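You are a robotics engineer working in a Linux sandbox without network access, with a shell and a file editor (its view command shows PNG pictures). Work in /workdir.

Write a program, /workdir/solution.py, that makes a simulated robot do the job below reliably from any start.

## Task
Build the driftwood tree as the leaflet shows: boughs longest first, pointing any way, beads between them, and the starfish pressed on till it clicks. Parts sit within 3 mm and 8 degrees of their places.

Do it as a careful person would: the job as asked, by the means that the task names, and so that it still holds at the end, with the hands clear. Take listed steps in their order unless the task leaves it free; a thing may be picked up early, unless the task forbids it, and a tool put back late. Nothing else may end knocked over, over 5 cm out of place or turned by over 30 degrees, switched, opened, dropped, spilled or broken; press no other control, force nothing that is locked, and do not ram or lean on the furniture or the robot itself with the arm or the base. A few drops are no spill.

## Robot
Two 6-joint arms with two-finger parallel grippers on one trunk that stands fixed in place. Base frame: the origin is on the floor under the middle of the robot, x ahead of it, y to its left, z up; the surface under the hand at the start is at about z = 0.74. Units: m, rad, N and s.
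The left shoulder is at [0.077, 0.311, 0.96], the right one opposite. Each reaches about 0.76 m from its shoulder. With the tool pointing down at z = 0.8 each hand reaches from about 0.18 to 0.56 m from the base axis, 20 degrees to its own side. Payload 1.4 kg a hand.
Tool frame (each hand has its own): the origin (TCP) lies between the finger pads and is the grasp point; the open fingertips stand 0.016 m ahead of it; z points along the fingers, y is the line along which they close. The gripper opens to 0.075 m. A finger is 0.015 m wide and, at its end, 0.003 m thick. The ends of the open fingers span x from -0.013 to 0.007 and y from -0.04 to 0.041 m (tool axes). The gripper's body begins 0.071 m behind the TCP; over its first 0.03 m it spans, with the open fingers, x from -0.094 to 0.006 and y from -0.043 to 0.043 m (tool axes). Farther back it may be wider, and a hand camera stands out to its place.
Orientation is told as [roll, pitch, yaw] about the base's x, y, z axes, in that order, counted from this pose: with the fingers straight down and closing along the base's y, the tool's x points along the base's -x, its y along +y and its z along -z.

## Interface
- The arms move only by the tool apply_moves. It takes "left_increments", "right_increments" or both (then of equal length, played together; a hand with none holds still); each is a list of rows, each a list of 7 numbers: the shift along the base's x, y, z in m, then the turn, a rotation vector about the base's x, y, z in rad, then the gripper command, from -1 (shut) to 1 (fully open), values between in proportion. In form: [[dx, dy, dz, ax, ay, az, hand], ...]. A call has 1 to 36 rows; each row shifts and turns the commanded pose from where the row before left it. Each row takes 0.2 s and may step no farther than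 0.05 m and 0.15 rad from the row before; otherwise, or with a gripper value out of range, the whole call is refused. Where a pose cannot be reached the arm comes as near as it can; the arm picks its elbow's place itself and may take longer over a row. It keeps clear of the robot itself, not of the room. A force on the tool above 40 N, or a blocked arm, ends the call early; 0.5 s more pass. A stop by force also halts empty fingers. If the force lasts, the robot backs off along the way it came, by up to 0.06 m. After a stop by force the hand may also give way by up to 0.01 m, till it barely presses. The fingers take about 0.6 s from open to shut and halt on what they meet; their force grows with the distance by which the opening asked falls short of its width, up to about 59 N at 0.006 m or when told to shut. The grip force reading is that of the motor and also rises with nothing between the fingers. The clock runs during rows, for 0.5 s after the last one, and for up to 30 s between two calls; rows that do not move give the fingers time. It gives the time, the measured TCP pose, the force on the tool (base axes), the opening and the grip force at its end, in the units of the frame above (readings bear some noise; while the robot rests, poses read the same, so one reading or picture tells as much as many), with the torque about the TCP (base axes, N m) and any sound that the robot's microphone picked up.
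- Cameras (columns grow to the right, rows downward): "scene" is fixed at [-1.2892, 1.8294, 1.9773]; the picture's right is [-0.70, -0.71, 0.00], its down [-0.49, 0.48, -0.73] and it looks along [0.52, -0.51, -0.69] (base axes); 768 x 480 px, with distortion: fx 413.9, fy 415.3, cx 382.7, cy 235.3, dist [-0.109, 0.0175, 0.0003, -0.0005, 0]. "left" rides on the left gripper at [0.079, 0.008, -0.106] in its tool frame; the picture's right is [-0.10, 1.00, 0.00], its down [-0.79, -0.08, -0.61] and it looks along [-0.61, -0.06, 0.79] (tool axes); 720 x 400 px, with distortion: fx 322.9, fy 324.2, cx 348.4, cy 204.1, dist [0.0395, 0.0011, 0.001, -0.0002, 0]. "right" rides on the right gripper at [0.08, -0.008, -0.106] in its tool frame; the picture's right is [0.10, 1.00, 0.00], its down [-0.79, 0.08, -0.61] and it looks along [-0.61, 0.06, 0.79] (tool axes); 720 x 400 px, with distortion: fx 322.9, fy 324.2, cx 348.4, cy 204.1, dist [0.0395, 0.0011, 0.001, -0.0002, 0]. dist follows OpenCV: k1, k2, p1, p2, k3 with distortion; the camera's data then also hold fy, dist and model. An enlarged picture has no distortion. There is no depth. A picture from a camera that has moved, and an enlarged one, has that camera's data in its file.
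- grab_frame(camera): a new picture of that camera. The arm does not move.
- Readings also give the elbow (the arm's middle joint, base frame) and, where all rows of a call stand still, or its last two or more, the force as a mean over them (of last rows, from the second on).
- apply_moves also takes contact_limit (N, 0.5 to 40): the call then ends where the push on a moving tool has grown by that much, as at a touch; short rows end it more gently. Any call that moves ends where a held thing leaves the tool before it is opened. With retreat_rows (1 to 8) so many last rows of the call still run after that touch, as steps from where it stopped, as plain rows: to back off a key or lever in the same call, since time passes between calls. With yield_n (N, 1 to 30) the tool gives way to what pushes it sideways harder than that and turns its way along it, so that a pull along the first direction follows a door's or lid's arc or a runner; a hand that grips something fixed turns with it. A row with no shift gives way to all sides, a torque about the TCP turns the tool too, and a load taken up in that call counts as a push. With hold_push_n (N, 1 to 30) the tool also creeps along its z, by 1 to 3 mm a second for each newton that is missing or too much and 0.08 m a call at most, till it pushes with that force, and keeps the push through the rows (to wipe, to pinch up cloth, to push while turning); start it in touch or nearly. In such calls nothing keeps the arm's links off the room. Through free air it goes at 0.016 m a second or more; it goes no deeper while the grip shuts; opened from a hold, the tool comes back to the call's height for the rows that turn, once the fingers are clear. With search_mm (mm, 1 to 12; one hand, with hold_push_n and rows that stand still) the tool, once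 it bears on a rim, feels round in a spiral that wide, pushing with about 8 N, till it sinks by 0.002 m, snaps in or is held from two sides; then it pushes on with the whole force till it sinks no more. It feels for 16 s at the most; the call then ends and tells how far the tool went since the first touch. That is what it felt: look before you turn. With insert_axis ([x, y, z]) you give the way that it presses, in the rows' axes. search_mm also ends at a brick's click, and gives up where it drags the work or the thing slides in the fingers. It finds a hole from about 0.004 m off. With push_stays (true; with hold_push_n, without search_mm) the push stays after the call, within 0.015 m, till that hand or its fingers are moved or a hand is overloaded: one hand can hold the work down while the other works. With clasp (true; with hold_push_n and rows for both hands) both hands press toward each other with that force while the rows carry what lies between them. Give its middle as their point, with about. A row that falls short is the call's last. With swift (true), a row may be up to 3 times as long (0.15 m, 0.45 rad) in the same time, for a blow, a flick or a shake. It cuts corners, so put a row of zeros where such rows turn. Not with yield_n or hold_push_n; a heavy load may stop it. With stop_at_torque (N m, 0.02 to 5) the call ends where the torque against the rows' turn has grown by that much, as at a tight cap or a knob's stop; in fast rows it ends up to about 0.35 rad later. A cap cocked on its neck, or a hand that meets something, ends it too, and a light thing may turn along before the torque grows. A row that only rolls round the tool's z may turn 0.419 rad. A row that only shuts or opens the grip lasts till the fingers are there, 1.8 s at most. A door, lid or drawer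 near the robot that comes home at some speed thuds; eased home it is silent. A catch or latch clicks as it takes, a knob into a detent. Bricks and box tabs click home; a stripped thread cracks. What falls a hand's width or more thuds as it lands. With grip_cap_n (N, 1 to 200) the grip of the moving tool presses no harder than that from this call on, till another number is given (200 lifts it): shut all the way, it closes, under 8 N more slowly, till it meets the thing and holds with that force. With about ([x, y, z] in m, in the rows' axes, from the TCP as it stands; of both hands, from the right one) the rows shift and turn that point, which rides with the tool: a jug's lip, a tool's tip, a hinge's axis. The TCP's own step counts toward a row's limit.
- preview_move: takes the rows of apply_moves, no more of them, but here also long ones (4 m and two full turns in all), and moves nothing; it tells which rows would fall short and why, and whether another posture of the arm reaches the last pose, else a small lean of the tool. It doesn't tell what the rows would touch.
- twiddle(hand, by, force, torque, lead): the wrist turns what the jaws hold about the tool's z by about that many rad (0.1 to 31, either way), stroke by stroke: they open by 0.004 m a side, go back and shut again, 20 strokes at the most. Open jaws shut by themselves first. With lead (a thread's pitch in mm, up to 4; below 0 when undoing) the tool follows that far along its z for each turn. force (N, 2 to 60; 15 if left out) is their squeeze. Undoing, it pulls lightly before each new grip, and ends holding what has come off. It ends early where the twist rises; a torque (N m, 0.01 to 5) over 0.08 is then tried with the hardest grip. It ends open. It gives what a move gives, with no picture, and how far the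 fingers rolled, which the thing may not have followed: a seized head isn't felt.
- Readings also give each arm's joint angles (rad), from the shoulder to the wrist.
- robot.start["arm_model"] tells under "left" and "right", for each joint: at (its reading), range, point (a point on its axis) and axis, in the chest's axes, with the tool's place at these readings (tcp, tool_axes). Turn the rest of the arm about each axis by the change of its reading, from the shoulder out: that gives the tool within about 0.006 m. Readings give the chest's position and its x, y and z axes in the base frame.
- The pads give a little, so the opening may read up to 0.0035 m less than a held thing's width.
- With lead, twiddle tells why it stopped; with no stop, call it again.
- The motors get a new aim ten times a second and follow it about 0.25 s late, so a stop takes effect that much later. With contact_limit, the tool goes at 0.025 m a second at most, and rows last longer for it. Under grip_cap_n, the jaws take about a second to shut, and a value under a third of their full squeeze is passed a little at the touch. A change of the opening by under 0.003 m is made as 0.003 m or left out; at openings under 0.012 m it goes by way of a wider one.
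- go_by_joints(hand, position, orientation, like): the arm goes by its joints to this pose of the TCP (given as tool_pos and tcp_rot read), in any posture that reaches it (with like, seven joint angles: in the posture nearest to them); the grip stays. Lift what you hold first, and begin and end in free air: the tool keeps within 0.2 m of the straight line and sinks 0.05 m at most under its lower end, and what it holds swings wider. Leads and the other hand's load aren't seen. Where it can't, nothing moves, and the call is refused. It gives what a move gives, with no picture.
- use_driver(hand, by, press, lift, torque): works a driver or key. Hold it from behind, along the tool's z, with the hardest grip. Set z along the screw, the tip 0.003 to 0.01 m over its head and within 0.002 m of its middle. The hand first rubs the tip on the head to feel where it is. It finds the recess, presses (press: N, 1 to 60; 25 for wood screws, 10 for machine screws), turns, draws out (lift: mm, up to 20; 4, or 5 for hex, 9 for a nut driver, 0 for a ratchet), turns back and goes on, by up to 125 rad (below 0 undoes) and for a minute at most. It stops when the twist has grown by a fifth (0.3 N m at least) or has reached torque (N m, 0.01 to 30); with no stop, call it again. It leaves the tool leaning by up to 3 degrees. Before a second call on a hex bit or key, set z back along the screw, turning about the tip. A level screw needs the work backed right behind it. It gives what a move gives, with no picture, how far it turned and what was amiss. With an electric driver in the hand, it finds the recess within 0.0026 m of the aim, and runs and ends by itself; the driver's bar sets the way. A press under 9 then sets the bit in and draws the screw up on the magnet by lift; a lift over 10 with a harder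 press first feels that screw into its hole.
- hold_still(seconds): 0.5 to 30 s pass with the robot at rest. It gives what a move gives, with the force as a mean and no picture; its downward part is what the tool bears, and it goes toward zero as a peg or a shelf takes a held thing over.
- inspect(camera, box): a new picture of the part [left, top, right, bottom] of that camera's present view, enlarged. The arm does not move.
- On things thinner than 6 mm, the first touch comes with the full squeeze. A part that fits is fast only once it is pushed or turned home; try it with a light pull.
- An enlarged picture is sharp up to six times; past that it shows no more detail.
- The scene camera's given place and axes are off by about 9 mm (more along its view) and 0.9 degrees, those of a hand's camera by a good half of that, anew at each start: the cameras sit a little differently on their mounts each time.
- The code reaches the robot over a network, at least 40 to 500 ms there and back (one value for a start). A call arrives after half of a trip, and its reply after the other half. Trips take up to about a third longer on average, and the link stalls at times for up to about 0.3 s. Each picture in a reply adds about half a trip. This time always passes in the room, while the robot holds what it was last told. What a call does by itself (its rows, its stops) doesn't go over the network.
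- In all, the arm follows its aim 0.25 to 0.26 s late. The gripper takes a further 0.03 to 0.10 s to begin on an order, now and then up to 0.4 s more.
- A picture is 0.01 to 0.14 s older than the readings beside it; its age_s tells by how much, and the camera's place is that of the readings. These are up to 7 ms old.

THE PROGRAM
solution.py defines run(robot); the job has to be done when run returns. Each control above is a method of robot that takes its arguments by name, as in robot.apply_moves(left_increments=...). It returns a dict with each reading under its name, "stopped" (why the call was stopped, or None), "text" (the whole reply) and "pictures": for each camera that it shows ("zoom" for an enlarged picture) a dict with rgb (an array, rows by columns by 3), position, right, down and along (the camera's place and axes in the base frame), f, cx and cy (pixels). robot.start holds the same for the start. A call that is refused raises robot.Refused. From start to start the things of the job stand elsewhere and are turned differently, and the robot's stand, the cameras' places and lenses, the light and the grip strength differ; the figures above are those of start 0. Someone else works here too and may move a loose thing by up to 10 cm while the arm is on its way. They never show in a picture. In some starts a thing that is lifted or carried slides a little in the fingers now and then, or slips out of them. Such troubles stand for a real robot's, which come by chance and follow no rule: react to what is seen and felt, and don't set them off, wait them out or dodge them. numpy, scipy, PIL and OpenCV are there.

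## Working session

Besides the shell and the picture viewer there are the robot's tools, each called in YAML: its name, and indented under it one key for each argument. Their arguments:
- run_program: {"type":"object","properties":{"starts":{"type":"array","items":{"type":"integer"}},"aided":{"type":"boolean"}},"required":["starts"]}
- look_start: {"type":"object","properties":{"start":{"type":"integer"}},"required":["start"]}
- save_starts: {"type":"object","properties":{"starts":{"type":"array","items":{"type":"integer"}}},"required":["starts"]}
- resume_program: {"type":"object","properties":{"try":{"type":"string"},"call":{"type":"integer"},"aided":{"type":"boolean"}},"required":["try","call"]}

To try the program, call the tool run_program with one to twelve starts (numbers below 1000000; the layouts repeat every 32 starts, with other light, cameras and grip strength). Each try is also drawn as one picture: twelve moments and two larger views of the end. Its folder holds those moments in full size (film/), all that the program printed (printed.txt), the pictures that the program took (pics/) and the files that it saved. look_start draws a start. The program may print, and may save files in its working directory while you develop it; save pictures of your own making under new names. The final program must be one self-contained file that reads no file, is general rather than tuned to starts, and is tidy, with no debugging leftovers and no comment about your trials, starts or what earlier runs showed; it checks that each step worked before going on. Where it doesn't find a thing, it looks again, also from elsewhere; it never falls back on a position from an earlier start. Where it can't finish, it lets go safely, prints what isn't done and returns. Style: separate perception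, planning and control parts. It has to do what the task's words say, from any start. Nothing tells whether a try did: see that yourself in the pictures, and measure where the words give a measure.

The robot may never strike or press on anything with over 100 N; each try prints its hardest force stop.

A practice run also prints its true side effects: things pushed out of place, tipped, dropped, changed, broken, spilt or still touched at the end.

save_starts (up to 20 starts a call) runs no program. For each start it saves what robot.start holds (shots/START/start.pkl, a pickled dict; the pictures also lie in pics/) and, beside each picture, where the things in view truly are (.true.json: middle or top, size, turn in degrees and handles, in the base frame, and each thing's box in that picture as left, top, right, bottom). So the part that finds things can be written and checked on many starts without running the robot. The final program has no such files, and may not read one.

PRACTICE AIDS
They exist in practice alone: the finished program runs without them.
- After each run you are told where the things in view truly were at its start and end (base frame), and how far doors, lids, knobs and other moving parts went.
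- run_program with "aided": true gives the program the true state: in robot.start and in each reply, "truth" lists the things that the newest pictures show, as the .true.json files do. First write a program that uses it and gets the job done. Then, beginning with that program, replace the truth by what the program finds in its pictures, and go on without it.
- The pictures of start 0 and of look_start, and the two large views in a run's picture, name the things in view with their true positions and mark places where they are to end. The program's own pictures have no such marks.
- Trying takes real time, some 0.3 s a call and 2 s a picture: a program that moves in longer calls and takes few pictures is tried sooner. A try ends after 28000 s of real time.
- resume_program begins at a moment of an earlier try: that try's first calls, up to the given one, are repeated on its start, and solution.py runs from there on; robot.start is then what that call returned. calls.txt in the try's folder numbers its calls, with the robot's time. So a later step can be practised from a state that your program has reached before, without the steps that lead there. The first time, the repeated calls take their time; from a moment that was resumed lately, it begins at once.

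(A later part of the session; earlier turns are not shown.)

```bash
cd /workdir; cat src/a_base.py src/b_vheld.py
```

```text
"""Builds the driftwood tree with a two-armed robot.

One hand takes a part and threads it on the rod while the other hand's camera watches from the side.
A part that cannot be taken to the rod as it lies is first laid down elsewhere.
Sections: constants, geometry, perception, planning, control, the job. Units: m, rad, N.
"""
import collections
import functools
import itertools
from dataclasses import dataclass, field, replace

import cv2
import numpy as np
from scipy import ndimage, optimize
from scipy.sparse import csgraph
from scipy.spatial.transform import Rotation

# ======================================================================================
# Constants: the kit as its leaflet lists it, and the hand
# ======================================================================================

DEG = np.pi / 180
UP = np.array([0.0, 0.0, 1.0])
SIDES = ("left", "right")

WORK_MIDDLE = np.array([0.46, 0.05, 0.75])  # the part of the table that the hands can reach
WORK_HALF = (0.28, 0.65)
TABLE_Z = 0.740
BOARD_Z = 0.748
STONE_Z = 0.770
STONE_RADIUS = 0.074
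ROD_TOP = 0.985
ROD_RADIUS = 0.003
ROD_CONE = 0.006
ROD_FLAT = 0.001
HOLE_RADIUS = 0.0037
BEAD_RADIUS = 0.012
BEAD_HEIGHT = 0.012
BOUGH_HEIGHT = 0.014
BOUGH_LENGTHS = (0.200, 0.181, 0.162, 0.143, 0.124, 0.105, 0.086, 0.067)
BEAD_COLOURS = ("teal", "teal", "teal", "green", "green", "white", "white")
ORDER = [kind for colour in (*BEAD_COLOURS, "star") for kind in ("bough", colour)]

# The starfish's frame: its origin is the star's middle, z points away from the socket, x stands on the star's faces.
STAR_RADIUS = 0.0345
STAR_NOTCH = 0.013
STAR_TIP_WIDTH = 0.006
STAR_THICKNESS = 0.005
STAR_EDGES = (0.0, 0.003)  # between these two depths along x lies the rounded rim that shows as its outline
STAR_SHOULDER = 0.012  # the height of the side arms' upper edges
STAR_GRIP = np.array([0.0, 0.0, -0.026])  # between the ends of the two lower arms
SOCKET_RADIUS = 0.012
SOCKET_MOUTH = -0.037
SOCKET_SHOULDER = -0.018

FULL_OPENING = 0.075
FINGER_LENGTH = 0.087
FINGERTIP = np.array([0.006, 0.0, 0.016])  # the corner of a finger's end that faces the hand's camera
FINGERTIP_HALF_THICKNESS = 0.0012


class Setback(Exception):
    """A step has not worked."""


# ======================================================================================
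# Geometry
# ======================================================================================

def unit(vector):
    return vector / np.linalg.norm(vector, axis=-1, keepdims=True)


def turn(rotation_vector):
    return cv2.Rodrigues(np.asarray(rotation_vector, float))[0]


def turn_between(start, end):
    """The rotation vector, in the base's axes, that takes the axes `start` to the axes `end`."""
    return Rotation.from_matrix(end @ start.T).as_rotvec()


def wrap(angle, period=2 * np.pi):
    return (angle + period / 2) % period - period / 2


def level(heading):
    """The level unit vector that points this way."""
    return np.array([np.cos(heading), np.sin(heading), 0.0])


def bearing(vector):
    return np.arctan2(vector[1], vector[0])


def angle_about(axis, start, end):
    start, end = start - axis * (axis @ start), end - axis * (axis @ end)
    return np.arctan2(axis @ np.cross(start, end), start @ end)


FINGERS_DOWN = np.diag([-1.0, 1.0, -1.0])


def tool_axes(heading, pitch, roll=0.0):
    """Tool axes with the camera looking along `heading` and the fingers raised forward from straight down."""
    return turn([0, 0, heading]) @ turn([roll, 0, 0]) @ turn([0, -pitch, 0]) @ FINGERS_DOWN


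@dataclass(frozen=True)
class Pose:
    p: np.ndarray
    R: np.ndarray

    @staticmethod
    def placing(point, place, axes):
        """The pose with these axes that brings `point` of its own frame to `place`."""
        return Pose(place - axes @ point, axes)

    def __matmul__(self, other):
        if isinstance(other, Pose):
            return Pose(self @ other.p, self.R @ other.R)
        return np.asarray(other) @ self.R.T + self.p

    def inverse(self):
        return Pose(-self.R.T @ self.p, self.R.T)

    def local(self, points):
        return (np.asarray(points) - self.p) @ self.R

    def shifted(self, shift):
        return Pose(self.p + shift, self.R)

    def is_near(self, other, distance, angle):
        return np.linalg.norm(other.p - self.p) < distance and np.linalg.norm(turn_between(self.R, other.R)) < angle

    def way_to(self, goal, step, angle):
        """Evenly spaced poses up to and including `goal`."""
        shift, spin = goal.p - self.p, turn_between(self.R, goal.R)
        count = int(max(np.linalg.norm(shift) / step, np.linalg.norm(spin) / angle)) + 1
        return [Pose(self.p + shift * k, turn(spin * k) @ self.R) for k in np.arange(1, count + 1) / count]


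def corners(centre, half):
    """The eight corners of an upright box."""
    return centre + np.array(list(itertools.product((-1, 1), repeat=3))) * half


def block(start, end, radius, bottom, top):
    """An obstacle: all between two heights that lies within `radius` of a level line."""
    return np.array([*start[:2], *end[:2], radius, bottom, top])


def shrunk(blocks, by):
    return np.asarray(blocks) + [0, 0, 0, 0, -by, by, -by]


TRUNK = [block([0.065, -0.42], [0.065, 0.42], 0.1, 0.0, 0.843),  # with the room that the robot keeps round it
         *(block([0.06, y], [0.06, y], 0.06, 0.0, 1.0) for y in (0.3, -0.3))]


def row_of_balls(start, end, radius, spacing):
    count = int(np.linalg.norm(np.subtract(end, start)) / spacing) + 2
    return np.column_stack([np.linspace(start, end, count), np.full(count, radius)])


def read_pose(reply, side):
    axes = Rotation.from_euler("xyz", reply[side + "_tcp_rot"]).as_matrix() @ FINGERS_DOWN
    return Pose(np.array(reply[side + "_tool_pos"], float), axes)


def picture_pose(picture):
    axes = Rotation.from_matrix(np.column_stack([picture["right"], picture["down"], picture["along"]]))
    return Pose(np.array(picture["position"], float), axes.as_matrix())


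class Arm:
    """One arm's kinematics, and the errors that lie between its readings and its true pose."""

    JOINTS = [0, 1, 3, 4, 5, 6]
    MIDDLE = np.array([0.0, 0.3, 1.3, 1.0, np.pi / 2, 0.0])
    LEAST_BEND = 33 * DEG  # of the elbow; the readings of a straighter arm cannot be trusted
    STIFFNESS = np.array([80.0, 80.0, 80.0, 11.0, 11.0, 11.0])  # N m per radian by which a joint lags its aim
    DROOP = 0.016  # of a wrist joint that bears the whole hand; the readings do not show it
    ERROR_SPREAD = np.r_[np.array([0.5, 1.4, 1.4, 2.0, 1.0, 1.5]) * DEG,  # the joints' offsets
                         np.full(3, 0.5 * DEG), 0.006, 0.004, 0.006,  # the camera's turn and shift on its mount
                         0.004, 0.008, 0.007, 0.007, 0.007, 0.005,  # the joints' gains
                         0.008, 0.004, 0.003, 0.003, 0.01]  # the shoulder's shift and lean

    def __init__(self, start, side):
        model, chest = start["arm_model"][side], np.array(start["chest position"])
        self.side = side
        self.at = np.array(model["at"])[self.JOINTS]
        self.limits = np.array(model["range"])[self.JOINTS]
        self.points = np.array(model["point"])[self.JOINTS] + chest
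        self.axes = unit(np.array(model["axis"])[self.JOINTS])
        self.tool = Pose(np.array(model["tcp"]) + chest, Rotation.from_matrix(np.array(model["tool_axes"]).T).as_matrix())
        self.shoulder = self.points[0]
        self.wrist = self.points[5] + self.axes[5] * (self.axes[5] @ (self.points[4] - self.points[5]))
        self.wrist_in_tool = self.tool.local(self.wrist)
        picture = start["pictures"][side]
        self.told_mount = read_pose(start, side).inverse() @ picture_pose(picture)
        self.lens = np.array([picture["f"], picture["cx"], picture["cy"]])
        self.frame_size = np.array(picture["rgb"].shape[1::-1])
        self.errors = np.zeros(len(self.ERROR_SPREAD))

    @property
    def mount(self):
        return Pose(self.told_mount.p + self.errors[9:12], turn(self.errors[6:9]) @ self.told_mount.R)

    @property
    def misplacement(self):
        """Takes the arm from where it is told to stand to where it truly does."""
        return Pose.placing(self.shoulder, self.shoulder + self.errors[18:21], turn([*self.errors[21:], 0]))

    def chain(self, joints):
        """The tool's pose and the places of the joints at these joint angles."""
        shift, axes, places = np.zeros(3), np.eye(3), []
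        for point, axis, angle in zip(self.points, self.axes, joints - self.at):
            places.append(axes @ point + shift)
            axes = axes @ turn(axis * angle)
            shift = places[-1] - axes @ point
        return Pose(shift, axes) @ self.tool, np.array(places)

    def joints_at(self, pose):
        """The joint angles for this pose of the tool, limits aside; None if it is too far away."""
        motion = pose @ self.tool.inverse()
        change = np.zeros(6)
        wrist = motion @ self.wrist - self.shoulder
        change[0] = angle_about(self.axes[0], self.wrist - self.shoulder, wrist)
        back = turn(-self.axes[0] * change[0])
        wrist, spin, hinge = back @ wrist + self.shoulder, back @ motion.R, self.axes[1]
        sense = np.sign(self.axes[4] @ np.cross(hinge, self.axes[5]))
        pitch = angle_about(hinge, self.axes[4], sense * np.cross(hinge, spin @ self.axes[5]))
        span = wrist - turn(hinge * pitch) @ (self.wrist - self.points[3]) - self.points[1]
        upper, fore = self.points[2] - self.points[1], self.points[3] - self.points[2]
        cosine = (span @ span - upper @ upper - fore @ fore) / (2 * np.linalg.norm(upper) * np.linalg.norm(fore))
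        if abs(cosine) >= 1:
            return None
        change[2] = np.arccos(cosine) - angle_about(hinge, upper, fore)
        change[1] = angle_about(hinge, upper + turn(hinge * change[2]) @ fore, span)
        change[3] = pitch - change[1] - change[2]
        spin = turn(-hinge * pitch) @ spin
        change[4] = angle_about(self.axes[4], self.axes[5], spin @ self.axes[5])
        spin = turn(-self.axes[4] * change[4]) @ spin
        change[5] = angle_about(self.axes[5], self.axes[4], spin @ self.axes[4])
        middle = self.limits.mean(1)
        return middle + wrap(self.at + change - middle)

    def slack(self, pose):
        """How far the nearest joint is from its end when the tool truly has this pose."""
        joints = self.joints_at(self.misplacement.inverse() @ pose)
        if joints is None:
            return -1.0
        joints = joints - self.offsets(joints)
        return min(np.min(joints - self.limits[:, 0]), np.min(self.limits[:, 1] - joints), joints[2] - self.LEAST_BEND)

    def offsets(self, joints):
        pitch = np.pi - joints[1:4].sum()
        load = np.array([0, 0, 0, np.sin(pitch) * np.sin(joints[4]), np.cos(pitch) * np.cos(joints[4]), 0])
        return self.errors[:6] + self.errors[12:18] * (joints - self.MIDDLE) + self.DROOP * load

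    def lag_under(self, joints, force):
        """By how much the joints have to be aimed past their places for the tool to push with this force."""
        levers = np.array([self.chain(joints + change)[0].p - self.chain(joints)[0].p for change in 1e-4 * np.eye(6)]) / 1e-4
        return levers @ force / self.STIFFNESS

    def _offset(self, pose, joints, offsets):
        return self.chain(joints + offsets)[0] @ self.chain(joints)[0].inverse() @ pose

    def true_pose(self, reading, joints):
        return self.misplacement @ self._offset(reading, joints, self.offsets(joints))

    def reading_at(self, pose):
        """What the arm reads when the tool truly has this pose."""
        pose = self.misplacement.inverse() @ pose
        joints = self.joints_at(pose)
        return pose if joints is None else self._offset(pose, joints, -self.offsets(joints - self.offsets(joints)))

    def aimed(self, target, heading, elevation, distance, below=16 * DEG):
        """The tool pose whose camera looks down on `target`, which shows `below` its line of sight."""
        sight = self.mount.R[:, 2]
        pitch = np.pi / 2 - elevation - np.arctan2(-sight[0], sight[2]) + below
        place = target - distance * (level(heading) * np.cos(elevation) - UP * np.sin(elevation))
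        return Pose.placing(self.mount.p, place, tool_axes(heading, pitch))


def facing_sheet(view, centre, half, step):
    """An upright patch of a view, square to the line of sight."""
    sight = unit(centre - view.camera.p)
    right = unit(np.cross(sight, UP))
    return Sheet(view, centre, np.cross(sight, right), right, half, step, hidden=[])


def mean_over(image, area):
    return cv2.filter2D(image, -1, (area / area.sum()).astype(np.float32), borderType=cv2.BORDER_REPLICATE)


def best_pixel(view, sheet, response, reach, threshold):
    """Where a response is highest within `reach` of the sheet's middle; None if it stays under the threshold."""
    response = response * (np.hypot(*np.meshgrid(sheet.v, sheet.u)) < reach)
    'L' in globals() and L('    score %.2f / %.2f' % (response.max(), threshold))  # DEV
    if response.max() < threshold:
        return None
    return view.project(sheet.place(*np.unravel_index(response.argmax(), response.shape)))


def find_rod_tip(view, guess, reach, shaft):
    """The pixel of the rod's tip near `guess`, by the outline of its cone and of so much of its shaft; or None."""
    sheet = facing_sheet(view, guess, (reach + shaft + ROD_CONE, reach + 0.005), 0.0002)
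    squash = np.sqrt(1 - unit(guess - view.camera.p)[2] ** 2)
    along, across = np.gradient(blurred(sheet.tones, 0.9), axis=(0, 1))
    count = round((shaft + ROD_CONE) * squash / sheet.step)
    down, right = np.mgrid[-count:count + 1, -25:26] * sheet.step
    down /= squash
    width = np.interp(down, [0, ROD_CONE], [ROD_FLAT, ROD_RADIUS])
    sides = []
    for sense in (1, -1):
        parts = []
        for low, high, slope in ((0.0, ROD_CONE, (ROD_RADIUS - ROD_FLAT) / ROD_CONE), (ROD_CONE, np.inf, 0.0)):
            change = across - sense * slope * along
            strength = np.hypot(change.mean(2), 1.5 * (change[..., 0] - change[..., 2]))
            strength /= strength + 0.04
            on, beside = (mean_over(strength, (down >= low) & (down < high) & (abs(sense * right - width - gap) < 0.00015))
                          for gap in (0, 0.0012))
            parts.append(on - beside)
        beyond = mean_over(strength, (down < 0.001) & (down > -0.003) & (abs(sense * right - ROD_RADIUS) < 0.00015))
        sides.append((parts[0] + parts[1]) / 2 - 0.3 * beyond)
    expected = np.interp(np.hypot(*np.meshgrid(sheet.v, sheet.u)), [0.004, 0.007], [0.12, 0])  # there a faint outline will do
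    return best_pixel(view, sheet, 0.6 * np.minimum(*sides) + 0.2 * sum(sides) + expected, reach, 0.3)


def find_slanted_hole(view, guess, reach):
    """The pixel of a hole near `guess` that is seen at a low angle: a dark oval in an even face; or None."""
    sheet = facing_sheet(view, guess, (reach + 0.005, reach + 0.007), 0.0002)
    tones = np.dstack([sheet.tones.max(2), np.ptp(sheet.tones, axis=2)])  # brightness and colourfulness
    down, right = np.mgrid[-20:21, -30:31] * sheet.step
    steepness = abs(unit(view.camera.p - guess)[2])
    response = np.zeros(sheet.seen.shape)
    for squash, slant in itertools.product(np.maximum(steepness + np.array([-0.08, 0.0, 0.1]), 0.08), (-0.1, 0.0, 0.1)):
        high = down - slant * right
        core, inner, near, far = (np.hypot(right / (HOLE_RADIUS + gap), high / max(HOLE_RADIUS * squash + gap, 1e-4)) < 1
                                  for gap in (-0.001, -0.0002, 0.0002, 0.0009))
        sectors = np.arctan2(high / squash, right) // (60 * DEG) % 6
        rim = np.array([mean_over(tones, far & ~near & (sectors == k)) for k in range(6)])
        pit = np.array([mean_over(tones[..., 0], inner & ~core & (sectors == k)) for k in range(6)])
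        response = np.maximum(response, (rim[..., 0] - pit).min(0) - np.ptp(rim, axis=0) @ [0.3, 0.5])
    return best_pixel(view, sheet, response, reach, 0.11)


def solve_offset(measures):
    """The offset that fits these measures, each a direction and the distance along it; None if they are too few or disagree."""
    directions, distances = np.array([each[0] for each in measures]).reshape(-1, 3), np.array([each[1] for each in measures])
    if np.linalg.eigvalsh(directions.T @ directions)[0] < 0.14:
        return None
    offset = np.linalg.lstsq(directions, distances, rcond=None)[0]
    return offset if np.linalg.norm(directions @ offset - distances) < 0.0015 else None
```

```bash
cd /workdir; cat src/b_wstar.py src/d_bench.py
```

```text
STAR_SHOWN = 0.48  # the least score of a fit that is to be trusted
STAR_GLIMPSED = 0.41  # and of one that is worth a closer look
STAR_WARMTH = 0.35  # the logarithm of the least ratio of its red to its blue
STAR_STEEPEST = np.sin(40 * DEG)  # of a star that lies
STAR_FARTHEST = 0.62  # beyond this lies the leaflet with its drawings


def star_outline(count):
    """Points along the star's ten edges and on its tips, in the plane (y, z), with their outward normals."""
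    points, normals = [], []
    for angle in np.arange(5) * 72 * DEG:
        out, across = np.array([np.sin(angle), np.cos(angle)]), np.array([np.cos(angle), -np.sin(angle)])
        for sense in (1, -1):
            notch = STAR_NOTCH * (out * np.cos(36 * DEG) + sense * across * np.sin(36 * DEG))
            end = out * (STAR_RADIUS - 0.003) + sense * across * STAR_TIP_WIDTH / 2
            along = unit(end - notch)
            points += [notch + (end - notch) * share for share in (np.arange(count) + 0.7) / count]
            normals += [sense * np.array([along[1], -along[0]])] * count
        points.append(out * STAR_RADIUS)
        normals.append(out)
    return np.array(points), np.array(normals)


def edge_maps(sheet):
    """For directions 9 degrees apart, how well an edge faces that way near every second pixel of a sheet;
    and what a star would score there on clutter alone."""
    tones = blurred(sheet.tones, 1.0)
    doubled = sum((along + 1j * across) ** 2 for along, across in map(np.gradient, (tones.mean(2), tones[..., 0] - tones[..., 2])))
    doubled = (doubled / (abs(doubled) + 0.012 ** 2) * sheet.well_seen(0.003))
    maps = [blurred((doubled * np.exp(-2j * angle)).real.clip(0).astype(np.float32) ** 3, 1.0) for angle in np.arange(20) * 9 * DEG]
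    facing = np.array([cv2.dilate(each, np.ones((4, 4)))[::2, ::2] for each in maps])
    return facing, 0.6 * cv2.blur(facing.mean(0), (30, 30))


def likeliest(sheet, scores, least, count):
    """The highest peaks of maps that score each turn of a star: their heights, their places, and the numbers of the turns."""
    best = blurred(np.max(scores, 0), 0.7)
    found = np.argwhere((best == ndimage.maximum_filter(best, 21)) & (best > least))
    peaks = [(best[i, j], sheet.place(2 * i, 2 * j), np.argmax(scores[:, i, j])) for i, j in found]
    return sorted(peaks, key=lambda peak: -peak[0])[:count]


def lying_hints(views, centre, half):
    """Where the edges in any of these views run like those of a lying star: scores, each with a pose."""
    points, normals = (values[:, 0] + 1j * values[:, 1] for values in star_outline(3))
    for view in views:
        sheet = Sheet.flat(view, np.array([*centre[:2], BOARD_Z + 0.006]), half, 0.001)
        facing, clutter = edge_maps(sheet)
        scores = [np.mean([np.roll(facing[round(np.angle(normal) / (9 * DEG)) % 20],
                                   (-round(point.real / 0.002), -round(point.imag / 0.002)), (0, 1))
                           for point, normal in zip(points * spin, normals * spin)], 0) for spin in np.exp(1j * np.arange(8) * 9 * DEG)]
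        for score, place, number in likeliest(sheet, scores - clutter, 0.27, 2):
            yield score, lying_star(place, (90 + 9 * number) * DEG)


def standing_scores(view, sheet):
    """For turns 15 degrees apart, how well a star that stands at every second pixel of a sheet suits the edges;
    and where that can be told, since the star would not show edge on."""
    facing, clutter = edge_maps(sheet)
    rays = sheet.points[::2, ::2] - view.camera.p
    rising = -(rays[..., 0] + 1j * rays[..., 1]) / rays[..., 2]  # how an upright line shows on the sheet
    acrosses = 1j * np.exp(1j * np.arange(12) * 15 * DEG)
    told = np.array([abs((rising / across).imag) > 0.5 for across in acrosses]) & (abs(rising) < 1.7) & sheet.well_seen(0.015)[::2, ::2]
    scores = np.zeros(told.shape, np.float32)
    for score, across, where in zip(scores, acrosses, told):
        rows, columns = np.nonzero(where)
        points, normals = star_outline(2)
        shifts = (points[:, :1] * across + points[:, 1:] * rising[where]) / 0.002
        ways = np.angle(1j * (normals[:, 1:] * across - normals[:, :1] * rising[where])) / (9 * DEG)
        cells = np.round([ways, rows + shifts.real, columns + shifts.imag]).astype(int)
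        score[where] = facing.flat[np.ravel_multi_index(cells, facing.shape, "wrap")].mean(0) - clutter[where]
    return scores, told


def standing_hints(views, centre, half):
    """Where the edges in all of these views together run like those of a star that stands on its socket."""
    middle = np.array([*centre[:2], (TABLE_Z + BOARD_Z) / 2 - SOCKET_MOUTH])
    total, count = 0.0, min(len(views), 8) / 8
    for view in views:
        sheet = Sheet.flat(view, middle, np.add(half, 0.03), 0.001)
        scores, told = standing_scores(view, sheet)
        total, count = total + scores, count + told
    for score, place, number in likeliest(sheet, total / count, 0.24, 3) if views else ():
        yield score, Pose(place, turn(UP * 15 * DEG * number))


def is_upright(star):
    return star.R[2, 2] > np.cos(15 * DEG)


def lying_star(place, heading, dip=8 * DEG):
    """The pose of a star that lies with its top pointing along `heading`."""
    top = level(heading) * np.cos(dip) - UP * np.sin(dip)
    across = level(heading - np.pi / 2)
    return Pose(place, np.column_stack([np.cross(across, top), across, top]))


class StarFit:
    """Judges poses of the starfish by how well its edges fall on edges in some views."""

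    FREEDOM = np.ones(6)  # to shift along and to turn about the base's axes

    def __init__(self, views):
        self.views = views
        self.images = [np.dstack([blurred(view.tones(), 0.6), ~view.covered(view.own_hand())]).astype(np.float32) for view in views]
        points, normals = star_outline(5)
        bare = (abs(points[:, 0]) > SOCKET_RADIUS + 0.002) | (points[:, 1] > -0.008)
        self.points, self.normals = np.insert(points[bare], 0, 0, 1), np.insert(normals[bare], 0, 0, 1)

    def _edges(self, eye):
        """The edges seen from `eye`, all in the star's frame: points, the normals across them, and weights."""
        far, near = np.outer(STAR_EDGES, [1, 0, 0])[::1 if eye[0] > 0 else -1]
        wall = self.normals @ unit(eye) > 0.15
        toward = unit(eye * [1, 1, 0])
        aside = np.cross(UP, toward)
        flanks = [(sense * aside * SOCKET_RADIUS + UP * z, sense * aside) for sense in (1, -1)
                  for z in np.linspace(SOCKET_MOUTH + 0.002, SOCKET_SHOULDER - 0.006, 5)]
        ring = [toward * np.cos(angle) + aside * np.sin(angle) for angle in np.arange(-5, 6) * 15 * DEG]
        if eye[2] < SOCKET_MOUTH - 0.1 * np.linalg.norm(eye):
            mouth = [(-ray * (SOCKET_RADIUS - 0.0007) + UP * SOCKET_MOUTH, -ray - UP) for ray in ring]
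            mouth += [(sense * ray * ROD_RADIUS + UP * SOCKET_MOUTH, ray) for ray in ring[1::2] for sense in (1, -1)]
        else:
            mouth = [(ray * (SOCKET_RADIUS - 0.0007) + UP * SOCKET_MOUTH, ray - UP) for ray in ring]
        socket = np.array(flanks + mouth)
        points = np.vstack([self.points + near, (self.points + far)[wall], socket[:, 0]])
        normals = np.vstack([self.normals, self.normals[wall], unit(socket[:, 1])])
        return points, normals, np.r_[np.where(wall, 0.6, 1), np.full(wall.sum(), 0.6), np.ones(len(socket))]

    def scores(self, pose, changes, spread):
        """For each change (a shift, then a turn) of `pose`: the share of the edges that show within `spread`."""
        axes = Rotation.from_rotvec(changes[:, 3:]).as_matrix() @ pose.R
        total, weight = 0.0, 0.0
        for view, image in zip(self.views, self.images):
            points, normals, weights = self._edges(pose.local(view.camera.p))
            sides = np.vstack([points - normals * spread, points + normals * spread])
            pixels = view.project(sides @ axes.transpose(0, 2, 1) + (pose.p + changes[:, None, :3])).astype(np.float32)
            inner, outer = np.split(cv2.remap(image, pixels, None, cv2.INTER_LINEAR), 2, axis=1)
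            step, seen = (inner - outer)[..., :3], np.minimum(inner[..., 3], outer[..., 3]) > 0.99
            contrast = np.hypot(step.mean(2), step[..., 0] - step[..., 2])
            total = total + np.where(seen, contrast / (contrast + 0.12), 0.3) @ weights
            weight += weights.sum()
        return total / weight

    def pallor(self, pose):
        """By how much the inside of a star with this pose falls short of being orange."""
        inside = pose @ np.insert(np.vstack([star_outline(0)[0] * share for share in (0.17, 0.35, 0.52, 0.7)]), 0, 0, 1)
        red, _, blue, seen = np.vstack([cv2.remap(image, view.project(inside[None]).astype(np.float32), None, cv2.INTER_LINEAR)[0]
                                        for view, image in zip(self.views, self.images)]).T
        return max(STAR_WARMTH - np.percentile(np.where(seen > 0.99, red - blue, STAR_WARMTH), 25), 0)

    def refine(self, pose, shift, angle, spreads):
        """The best pose about `shift` and `angle` from this one, by ever closer random trials, and its score."""
        random, covariance = np.random.default_rng(0), np.diag(np.repeat([shift, angle], 3) ** 2 * self.FREEDOM)
        for spread in spreads:
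            changes = random.multivariate_normal(np.zeros(6), covariance, 250)
            best = changes[np.argsort(-self.scores(pose, changes, spread))[:25]]
            mean = best.mean(0)
            pose, covariance = Pose(pose.p + mean[:3], turn(mean[3:]) @ pose.R), 0.3 * covariance + 0.7 * best.T @ best / len(best)
        return pose, self.scores(pose, np.zeros((1, 6)), 0.0008)[0]

    def settle(self, pose):
        return self.refine(pose, 0.002, 5 * DEG, np.geomspace(0.0015, 0.0005, 14))

    def near(self, guess):
        return self.settle(self.refine(guess, 0.003, 7 * DEG, np.geomspace(0.0025, 0.001, 10))[0])

    def from_hint(self, hint):
        """Tries the socket in each of the five notches."""
        first = [self.refine(Pose(hint.p, turn(UP * k * 72 * DEG) @ hint.R), 0.003, 10 * DEG, np.geomspace(0.0025, 0.001, 10))
                 for k in range(5)]
        pose = max(first, key=lambda fit: fit[1])[0]
        turned = [Pose(pose.p, pose.R @ turn([k * 72 * DEG, 0, 0])) for k in range(5)]
        pose, score = max(map(self.settle, turned), key=lambda fit: fit[1])
        return pose, score * (abs(pose.R[2, 2]) < STAR_STEEPEST)


class StandingStarFit(StarFit):
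    """The same for a starfish that stands on its socket: it cannot lean, and its foreshortened outline scores less."""

    FREEDOM = np.array([1, 1, 1, 0, 0, 1])

    def scores(self, pose, changes, spread):
        return super().scores(pose, changes, spread) + 0.05

    def from_hint(self, hint):
        """Tries it facing either way."""
        return max((self.near(Pose(hint.p, turn(UP * flip) @ hint.R)) for flip in (0, np.pi)), key=lambda fit: fit[1])


def fit_for(loose_star, views):
    return (StandingStarFit if is_upright(loose_star) else StarFit)(views)


def star_fits(views, hints):
    """Poses with their scores, fitted to the likeliest few hints, up to the first that is to be trusted."""
    tried = []
    for _, hint in sorted(hints, key=lambda scored: -scored[0]):
        if hint.p[0] > STAR_FARTHEST or len(tried) == 3 or any(np.linalg.norm(hint.p - other) < 0.02 for other in tried):
            continue
        tried.append(hint.p)
        clear = [view for view in views if Sheet.flat(view, hint.p, (0.04, 0.04), 0.005).seen.mean() > 0.85]
        if clear:
            fit = fit_for(hint, sorted(clear, key=lambda view: view.grain(hint.p))[:3])
            pose, score = fit.from_hint(hint)
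            score -= fit.pallor(pose) / 2
            'L' in globals() and L('  hint %.2f' % _, hint.p, is_upright(hint), 'fit %.2f' % score, pose.p, pose.R[:, 2].round(2))  # DEV
            yield pose, score
            if score > STAR_SHOWN:
                return


def find_star(views, least, centre=WORK_MIDDLE, half=WORK_HALF):
    """The pose of the starfish where it lies or stands, or None."""
    fits = [fit for hints in (lying_hints, standing_hints) for fit in star_fits(views, hints(views, centre, half))]
    pose, score = max(fits, key=lambda fit: fit[1], default=(None, 0))
    return pose if score > least else None


def find_upright_star(view, guess):
    """The pose of the starfish on the rod, sought near the pose `guess`; or None."""
    fit = StarFit([view])
    pose, score = max((fit.near(Pose(guess.p, turn(UP * swing * DEG) @ guess.R)) for swing in (0, -30, 30)), key=lambda result: result[1])
    'L' in globals() and L('  upright %.2f' % score, (pose.p - guess.p) * 1e3, pose.R[2, 2], bearing(pose.R[:, 0]) / DEG)  # DEV
    if score < STAR_SHOWN or not is_upright(pose):
        return None
    return Pose(view.on_plane(view.project(pose.p), guess.p, unit((pose.p - view.camera.p) * [1, 1, 0])), turn(UP * bearing(pose.R[:, 0])))


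# ======================================================================================
# Perception: what lies where
# ======================================================================================

def floor_under(star):
    """The height of what a starfish with this pose rests on; the higher one where it lies across a board's edge."""
    socket = star @ np.array([SOCKET_RADIUS * level(angle) + UP * (SOCKET_SHOULDER - 0.002) for angle in np.arange(12) * 30 * DEG])
    arms = star @ np.insert(star_outline(0)[0], 0, 0, 1)
    height = star.p[2] + SOCKET_MOUTH if is_upright(star) else max(socket[:, 2].min(), arms[:, 2].min() - STAR_THICKNESS / 2)
    return TABLE_Z if height < TABLE_Z + 0.0035 else BOARD_Z if height < BOARD_Z + 0.005 else height


@dataclass(eq=False)
class Part:
    """A loose part. For a bead or a bough, its frame has its origin at the top of the hole, and x along the bough."""
    kind: str
    pose: Pose
    floor: float = BOARD_Z
    length: float = 0.03
    certain: bool = False  # whether it has been seen well enough to know what it lies on
    marks: list = field(default_factory=list)
    reaches: list = field(default_factory=list)
    votes: collections.Counter = field(default_factory=collections.Counter)  # for its kind
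    rests: list = field(default_factory=list)  # the poses in which it has been laid down
    failures: list = field(default_factory=list)  # arms, and poses of their tools, with which it could not be moved

    @property
    def height(self):
        """From its origin down to where it bears on the part below it."""
        return -SOCKET_MOUTH if self.kind == "star" else height_of(self.kind)

    @property
    def is_standing_star(self):
        return self.kind == "star" and is_upright(self.pose)

    @property
    def is_lying_star(self):
        return self.kind == "star" and not is_upright(self.pose)

    def is_shown_by(self, mark):
        return self.kind != "star" and mark.miss(self.pose.p) < (0.018 if mark.kind == self.kind else 0.008)

    def add(self, mark):
        self.marks = self.marks[-11:] + [mark]
        self.votes.update([mark.kind] if mark.kind else [])
        self.kind = self.votes.most_common(1)[0][0]
        self.locate()

    def find_floor(self):
        """Tells from where its marks cross what the part lies on, if they cross at a good angle."""
        slopes = np.array([ray[:2] / ray[2] for mark in self.marks for ray in [mark.view.rays(mark.pixel)]]).reshape(-1, 2)
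        self.certain = any(mark.kind == self.kind for mark in self.marks) and np.linalg.norm(slopes[:, None] - slopes, axis=2).max() > 0.8
        if self.certain:
            self.floor = crossing(self.marks)[2] - self.height
            self.floor = TABLE_Z if self.floor < (TABLE_Z + BOARD_Z) / 2 else BOARD_Z if self.floor < BOARD_Z + 0.0045 else self.floor
            self.locate()

    def locate(self):
        """Sets the part where its marks meet the height of its top."""
        place = crossing(self.marks, self.floor + self.height)
        heading = bearing(self.pose.R[:, 0])
        if self.kind == "bough":
            heading += wrap(bough_heading([mark.view for mark in self.marks], place) - heading, np.pi)
        self.pose = Pose(place, turn(UP * heading))

    def refit(self, view):
        """Tells whether a close view shows the starfish where it was, and then refines its pose."""
        seen, score = fit_for(self.pose, [view]).settle(self.pose)
        miss = np.linalg.norm(np.cross(unit(seen.p - view.camera.p), self.pose.p - view.camera.p))
        L('  refit %.2f miss %.1f' % (score, miss * 1e3))  # DEV
        if score < STAR_SHOWN or miss > 0.005:
            return False
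        self.pose = self.pose.shifted(view.on_plane(view.project(seen @ STAR_GRIP), self.pose @ STAR_GRIP) - self.pose @ STAR_GRIP)
        return True

    def balls(self):
        if self.kind == "star":
            arms = [row_of_balls(np.zeros(3), 0.03 * np.array([0, np.sin(angle), np.cos(angle)]), 0.006, 0.01)
                    for angle in np.arange(5) * 72 * DEG]
            return np.vstack(arms + [[0, 0, (SOCKET_MOUTH + SOCKET_SHOULDER) / 2, 0.014]])
        half = self.length / 2 - 0.012 if self.kind == "bough" else 0.0
        return row_of_balls([-half, 0, -self.height / 2], [half, 0, -self.height / 2], 0.013, 0.015)

    def blocks(self):
        if self.kind == "star":
            return [block(place, place, ball[3], 0, place[2] + ball[3] - 0.002)
                    for ball in self.balls() for place in [self.pose @ ball[:3]]]
        half, radius = (self.length / 2 - 0.014, 0.016) if self.kind == "bough" else (0.0, BEAD_RADIUS)
        return [block(self.pose @ [-half, 0, 0], self.pose @ [half, 0, 0], radius, self.pose.p[2] - self.height, self.pose.p[2])]


class Bench:
    """The stand, the parts on its rod, and the loose parts."""

    def __init__(self):
        self.tip = None  # of the rod
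        self.tip_certain = False
        self.tree = []
        self.parts = []
        self.vacated = []  # where boughs have lain, and their headings

    def rod(self, height):
        return np.array([*self.tip[:2], height])

    def put_stand(self, place):
        self.tip = np.array([*place[:2], ROD_TOP])
        for part in self.tree:
            part.pose = Pose(self.rod(part.pose.p[2]), part.pose.R)

    @property
    def seat(self):
        """The height on which the next part comes to rest."""
        return STONE_Z + sum(part.height for part in self.tree)

    @property
    def bare_shaft(self):
        """How much of the rod under its cone can be counted on to show."""
        return np.clip(ROD_TOP - self.seat - 0.02, 0.004, 0.022)

    @property
    def next_kind(self):
        return ORDER[len(self.tree)]

    def blocks(self, without=(), rod_margin=0.0):
        leaflet = self.tip[0] + 0.3
        fixed = [*shrunk(TRUNK, 0.008),
                 block(self.tip, self.tip, 2.0, 0, TABLE_Z - 0.003),
                 block(self.tip, self.tip, STONE_RADIUS, 0, STONE_Z),
                 block(self.tip, self.tip, ROD_RADIUS + rod_margin, 0, self.tip[2] + rod_margin),
                 block([leaflet, -1], [leaflet, 1], 0.1, 0, 0.79),
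                 block([leaflet, -1], [leaflet, 1], 0.08, 0, 0.95)]
        return fixed + [each for part in self.parts + self.tree if part not in without for each in part.blocks()]

    def _misleading(self, mark):
        """Whether this mark lies on the stand or on the starfish."""
        places = [np.linspace(self.rod(STONE_Z - 0.005), self.rod(self.seat + 0.005), 40)]
        places += [part.pose @ part.balls()[:, :3] for part in self.parts if part.kind == "star"]
        return mark.miss(np.vstack(places)).min() < 0.012

    def note(self, view, marks):
        """Takes in what a view shows, and gives the parts that it shows."""
        shown = []
        for mark in sorted(marks, key=lambda mark: mark.kind is None):
            known = [part for part in self.parts if part not in shown and part.is_shown_by(mark)]
            part = min(known, key=lambda each: mark.miss(each.pose.p), default=None)
            if part is None and mark.kind and not self._misleading(mark):
                part = Part(mark.kind, Pose(mark.place(), np.eye(3)))
                self.parts.append(part)
            if part is not None:
                part.add(mark)
                shown.append(part)
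        beads = [part.pose.p for part in self.parts if part.kind in BEAD_COLOURS]
        for part in shown:
            if part.kind == "bough" and view.grain(part.pose.p) < 0.002:
                part.reaches += bough_reaches(view, part.pose.p, bearing(part.pose.R[:, 0]), beads)
        return shown

    def sort_boughs(self):
        """Gives each bough the length, of those that are still wanted, that suits its measured reaches."""
        boughs = [part for part in self.parts if part.kind == "bough" and part.reaches]
        lengths = np.array(BOUGH_LENGTHS[sum(part.kind == "bough" for part in self.tree):])
        misfits = np.array([(np.minimum(abs(2 * np.array(part.reaches)[:, None] - lengths), 0.018) - 0.012).sum(0)
                            for part in boughs]).reshape(len(boughs), len(lengths))
        for part in boughs:
            part.length = 2 * np.median(part.reaches)
        pairs = {lengths[j]: boughs[i] for i, j in zip(*optimize.linear_sum_assignment(np.minimum(misfits, 0))) if misfits[i, j] < 0}
        for length, part in pairs.items():
            part.length = length
        return pairs

    def wanted(self):
        """The loose parts that will do as the next one."""
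        if self.next_kind == "bough":
            return [part for length, part in self.sort_boughs().items() if length == BOUGH_LENGTHS[len(self.tree) // 2]]
        return [part for part in self.parts if part.kind == self.next_kind]
```

```bash
cd /workdir; cat src/h_scout.py
```

```text
# ======================================================================================
# Looking about
# ======================================================================================

def outward(hand):
    return 1 if hand.side == "left" else -1


def ahead_of(hand, place):
    return bearing(place - hand.arm.shoulder)


class Scout:
    """Takes the hands' cameras to where they show what has to be known, and keeps the bench up to date."""

    def __init__(self, crew):
        self.crew, self.bench = crew, crew.bench

    def survey(self):
        """Looks over the table with both hands, and learns the arms' errors from what they see."""
        bench, calibration = self.bench, Calibration(self.crew.arms)
        for hand in self.crew.hands if bench.tip is not None else ():
            self.crew.park(hand)
        for hand in self.crew.hands:
            views = self._overview(hand)
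            calibration.fit_mount(hand.arm, views)
            for view in views:
                calibration.add(view)
        stone = find_stone(list(calibration.marks))
        if stone is None:
            raise Setback("the stand is not to be seen")
        bench.put_stand(stone)
        for hand in self.crew.hands:
            self._survey_side(hand, calibration)
        calibration.fit(calibration.arms, ((0.014, 0.06), (0.006, 0.0)))
        self._place_rod(calibration.rod_tips)
        star = find_star([view for view in calibration.marks if view.f < 1000], STAR_GLIMPSED)
        bench.parts = [] if star is None else [Part("star", star, floor_under(star))]
        for view, marks in sorted(calibration.marks.items(), key=lambda item: -item[0].f):
            bench.note(view, marks)
        for part in bench.parts[star is not None:]:
            part.find_floor()
        bench.parts = [part for part in bench.parts if part.kind == "star" or len(part.marks) > 1 and part.floor <= BOARD_Z]

    @staticmethod
    def _overview(hand):
        sense, views = outward(hand), []
        for x, y, z, heading, pitch in ((0.25, 0.33, 1.02, 22, 6), (0.25, 0.22, 1.02, 0, 4), (0.28, 0.25, 1.05, -28, 14),
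                                        (0.31, 0.3, 1.05, -4, 24), (0.27, 0.38, 1.03, 5, 12)):
            goal = Pose(np.array([x, sense * y, z]), tool_axes(sense * heading * DEG, pitch * DEG))
            hand.follow(joint_way(hand.arm, hand.pose, goal), pace=BRISK)
            views.append(hand.look())
        return views

    def _survey_side(self, hand, calibration):
        sense, bench = outward(hand), self.bench
        places = [mark.place() for marks in calibration.marks.values() for mark in marks]
        own, opposite = (np.median([place for place in places if way * (place - bench.tip)[1] > 0]
                                   or [np.array([bench.tip[0], bench.tip[1] + way * 0.22, BOARD_Z])], 0) for way in (sense, -sense))
        for x, y, heading, elevation, distance in ((-0.05, 0, 0, 70, 0.29), (0.03, 0.04, -25, 52, 0.27), (0.06, 0, 0, 50, 0.24),
                                                   (0.03, -0.03, 28, 50, 0.27), (-0.02, 0, 0, 30, 0.22), (-0.07, -0.1, -35, 50, 0.27)):
            target = own + [x, sense * y, 0]
            calibration.add(self.crew.look_at(hand, target, [0.12, 0.16, 0.005], sense * heading * DEG, elevation * DEG, distance))
        calibration.fit([hand.arm], ((0.014, 0.06), (0.008, 0.02)))
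        stone = find_stone([view for view in calibration.marks if view.arm is hand.arm])
        if stone is not None:
            bench.put_stand(stone)
        target = opposite + [-0.03, sense * 0.04, 0]
        for elevation, distance in ((52, 0.27), (32, 0.22)):
            calibration.add(self.crew.look_at(hand, target, [0.11, 0.13, 0.005], ahead_of(hand, target), elevation * DEG, distance))
        calibration.rod_tips += self._rod_tip_marks(hand)
        calibration.fit([hand.arm], ((0.01, 0.03), (0.008, 0.0)))
        self.crew.park(hand)

    # ---- loose parts ----

    def sight(self, part, view):
        """Updates a part from a close view, and tells whether that shows it."""
        if view is not None and part.kind == "star":
            return part.refit(view)
        return view is not None and part in self.bench.note(view, find_marks(view, part.pose.p, (0.14, 0.14)))

    def look_down_on(self, hand, part, heading, elevation=58 * DEG):
        half = part.length / 2 + 0.03 if part.kind == "bough" else 0.06
        return self.crew.look_at(hand, part.pose.p, [half, half, 0.005], heading, elevation, 0.2)

    def look_before_taking(self, hand, part, heading):
        """A view from where the hand will come, or else from where it can; of a standing starfish, from nearer its face."""
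        ahead = ahead_of(hand, part.pose.p)
        if not part.is_standing_star:
            return self.look_down_on(hand, part, heading) or self.look_down_on(hand, part, ahead)
        swing = np.copysign(55 * DEG, wrap(ahead - heading))
        return self.look_down_on(hand, part, heading + swing, 36 * DEG) or self.look_down_on(hand, part, heading - swing, 36 * DEG)

    def examine(self, part):
        """Looks at a part from several sides till its place is certain, and forgets it if it is not there."""
        for hand in self.crew.nearest_first(part.pose.p):
            views = (self.look_down_on(hand, part, ahead_of(hand, part.pose.p) + swing * DEG, elevation * DEG)
                     for swing, elevation in ((0, 28 if part.is_standing_star else 58), (-30, 36), (30, 36), (-65, 40), (65, 40)))
            (self._place_star if part.kind == "star" else self._place_hole)(part, filter(None, views))
            if part.certain:
                return
        self.bench.parts.remove(part)

    @staticmethod
    def _place_star(part, views):
        pose = find_star(list(itertools.islice(views, 3)), STAR_SHOWN, part.pose.p, (0.07, 0.07))
        part.certain = pose is not None
        if part.certain:
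            part.pose, part.floor = pose, floor_under(pose)

    def _place_hole(self, part, views):
        part.marks = []
        for count, view in enumerate(views, 1):
            self.sight(part, view)
            part.find_floor()
            if count >= 3 and part.certain or count >= 2 and not part.marks:
                return

    def search(self, hint, found):
        """Looks over the table from `hint` outward till `found` tells that it is enough."""
        grid = [WORK_MIDDLE + [x, y, 0] for x in (-0.15, 0.0, 0.15) for y in np.arange(-3, 4) * 0.17]
        spots = [np.array([*hint[:2], BOARD_Z])] + sorted(grid, key=lambda spot: np.linalg.norm((spot - hint)[:2]))
        tours = [(index + 4 * rank, spot, rank) for index, spot in enumerate(spots) for rank in (0, 1, 2)]
        for _, spot, rank in sorted(tours, key=lambda tour: tour[0]):
            hands = self.crew.nearest_first(spot)
            hand = hands[-1] if rank == 1 and np.linalg.norm((spot - hands[-1].arm.shoulder)[:2]) < 0.68 else hands[0]
            heading = ahead_of(hand, spot) + outward(hand) * (0, -20, 35)[rank] * DEG
            view = self.crew.look_at(hand, spot, [0.13, 0.15, 0.005], heading, (62, 50, 45)[rank] * DEG, 0.26)
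            if view is None:
                continue
            shown = self.bench.note(view, find_marks(view, spot, (0.2, 0.22)))
            star = find_star([view], STAR_GLIMPSED, spot, (0.2, 0.22)) if self.bench.next_kind == "star" else None
            if star is not None:
                shown.append(Part("star", star, floor_under(star)))
                self.bench.parts.append(shown[-1])
            for part in shown:
                if not part.certain:
                    self.examine(part)
            if found():
                return True
        return False

    # ---- the rod ----

    def _rod_tip_marks(self, hand):
        tip, marks = self.bench.tip, []
        for swing, elevation in ((-45, 22), (-30, -22), (25, -22)):
            view = self.crew.look_at(hand, tip, [0.045] * 3, ahead_of(hand, tip) + outward(hand) * swing * DEG, elevation * DEG, 0.24)
            pixel = view and find_rod_tip(view, tip, 0.035, self.bench.bare_shaft)
            if pixel is not None:
                marks.append(Mark(view, pixel, "rod"))
        return marks

    def _place_rod(self, marks):
        tip = agreed_rod_tip(marks)
        'L' in globals() and L('rod', tip, [round(mark.miss(tip) * 1e3, 1) for mark in marks if tip is not None])  # DEV
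        if tip is None:
            raise Setback("the rod is not to be seen")
        self.bench.put_stand(tip)
        self.bench.tip_certain = True

    def locate_rod(self):
        """Finds the stand anew, for it may have been moved."""
        views, place = [], self.bench.rod(STONE_Z)
        for hand in self.crew.hands:
            views.append(self.crew.look_at(hand, place, [0.2, 0.22, 0.005], ahead_of(hand, place), 55 * DEG, 0.38))
            self.crew.park(hand)
        stone = find_stone(list(filter(None, views))) if any(views) else None
        if stone is not None and np.linalg.norm((stone - place)[:2]) > 0.025:
            self.bench.put_stand(stone)
        self._place_rod([mark for hand in self.crew.hands for mark in self._rod_tip_marks(hand)])

    def star_on_rod(self, hand, star):
        """Tells whether a view shows the starfish on the rod, and then refines its pose."""
        view = self.crew.look_at(hand, star.pose.p, [0.05] * 3, ahead_of(hand, star.pose.p), -20 * DEG, 0.22)
        pose = view and find_upright_star(view, star.pose)
        star.pose = pose or star.pose
        return pose is not None

    def stack_reaches(self, hand, expected, tolerance):
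        """Whether the parts on the rod are seen to reach up to this height."""
        tip = self.bench.tip
        low = min(expected + 0.008, tip[2] - ROD_CONE - 0.008)
        high = min(expected + 0.04, tip[2] - ROD_CONE)
        grain = bearing([part for part in self.bench.tree if part.kind == "bough"][-1].pose.R[:, 0])
        ways = [(eye, ahead_of(eye, tip) + swing * DEG) for eye in (hand, hand.other) for swing in (0, 25, -25, 45, -45)]
        votes = []
        for eye, heading in sorted(ways, key=lambda way: abs(np.sin(way[1] - grain)) < 0.55):
            view = self.crew.look_at(eye, self.bench.rod(expected + 0.005), [0.025, 0.025, 0.035], heading, 28 * DEG, 0.22)
            sight = view and RodSight(view, tip, low, high, 0.012)
            if sight and sight.found:
                top = sight.foot(expected - 0.028)
                L('stack', len(self.bench.tree), round((top - expected) * 1e3, 1)); tr()  # DEV
                votes.append(top > expected - tolerance)
                if votes in ([True], [False, False]) or len(votes) == 3:
                    break
        return bool(votes) and votes[-1]

    @staticmethod
    def gauge_lean(hand):
        """Learns from a hand's own camera how the starfish has turned in its fingers."""
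        guess = hand.pose @ hand.held
        pose, score = StarFit([hand.look(corners(guess.p, [0.042] * 3))]).near(guess)
        L('  lean %.2f' % score, turn_between(guess.R, pose.R) @ guess.R / DEG, pose.R[2, :2] / DEG); tr()  # DEV
        if score > STAR_SHOWN:
            hand.held = Pose.placing(UP * SOCKET_MOUTH, hand.mouth, hand.pose.R.T @ pose.R)

    def _gauge(self, hand):
        """What the other hand sees, from below, of the rod's tip and of the hole over it: directions,
        with how far along them the hole is from where it is thought to be. None unless both show."""
        tip, watcher = self.bench.tip, hand.other
        way = hand.pose @ hand.mouth - tip
        view = watcher.look(np.vstack([corners(tip, [0.025] * 3), corners(hand.pose @ hand.held.p, [hand.part.height] * 3)]))
        tip_pixel = find_rod_tip(view, tip, 0.02, self.bench.bare_shaft)
        if tip_pixel is None:
            return None
        seen_tip = view.on_plane(tip_pixel, tip, view.rays(tip_pixel))
        pixel = find_slanted_hole(view, seen_tip + way, 0.016)
        if pixel is None:
            return None
        right = unit(np.cross(view.rays(pixel), UP))
        measures = [(axis, axis @ (view.camera.p - seen_tip - way)) for axis in (right, 0.6 * np.cross(right, view.rays(pixel)))]
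        _V[-1]['dots']=[(pixel,(0,0,255)),(tip_pixel,(255,0,0))]; L('  gauge',watcher.side,'hd %.0f'%(bearing(view.rays(pixel))/DEG),'tip off',((seen_tip-tip)*1e3).round(1),'way',(way*1e3).round(1),'m %.1f %.1f'%(measures[0][1]*1e3,measures[1][1]*1e3/.6))  # DEV
        return measures

    def gauge(self, hand):
        """Learns from two sides where the hole of the part that hovers over the rod is."""
        watcher, sightings = hand.other, []
        posts = watch_posts(watcher.arm, self.bench.tip, self.bench.blocks(rod_margin=0.02) + hand.shape.blocks(hand.pose, 0.05))
        posts = sorted(posts, key=lambda post: abs(abs(wrap(facing(post) - facing(hand.pose))) - 85 * DEG))[:8]
        posts.sort(key=facing)
        if posts and np.linalg.norm(posts[-1].p - watcher.pose.p) < np.linalg.norm(posts[0].p - watcher.pose.p):
            posts.reverse()
        for index in (0, -1, 1, -2, 2, -3, 3, -4)[:len(posts)]:
            if np.linalg.norm(posts[index].p - watcher.pose.p) > 0.02 and not self.crew.reach(watcher, posts[index]):
                continue
            sighting = self._gauge(hand)
            if sighting is None:
                continue
            for earlier in sightings:
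                error = solve_offset(earlier + sighting)
                if error is not None:
                    hand.held = hand.held.shifted(error @ hand.pose.R)
                    return
            sightings.append(sighting)
        self.bench.tip_certain = False
        raise Setback(f"the {hand.part.kind}'s hole and the rod are not to be seen together")
```

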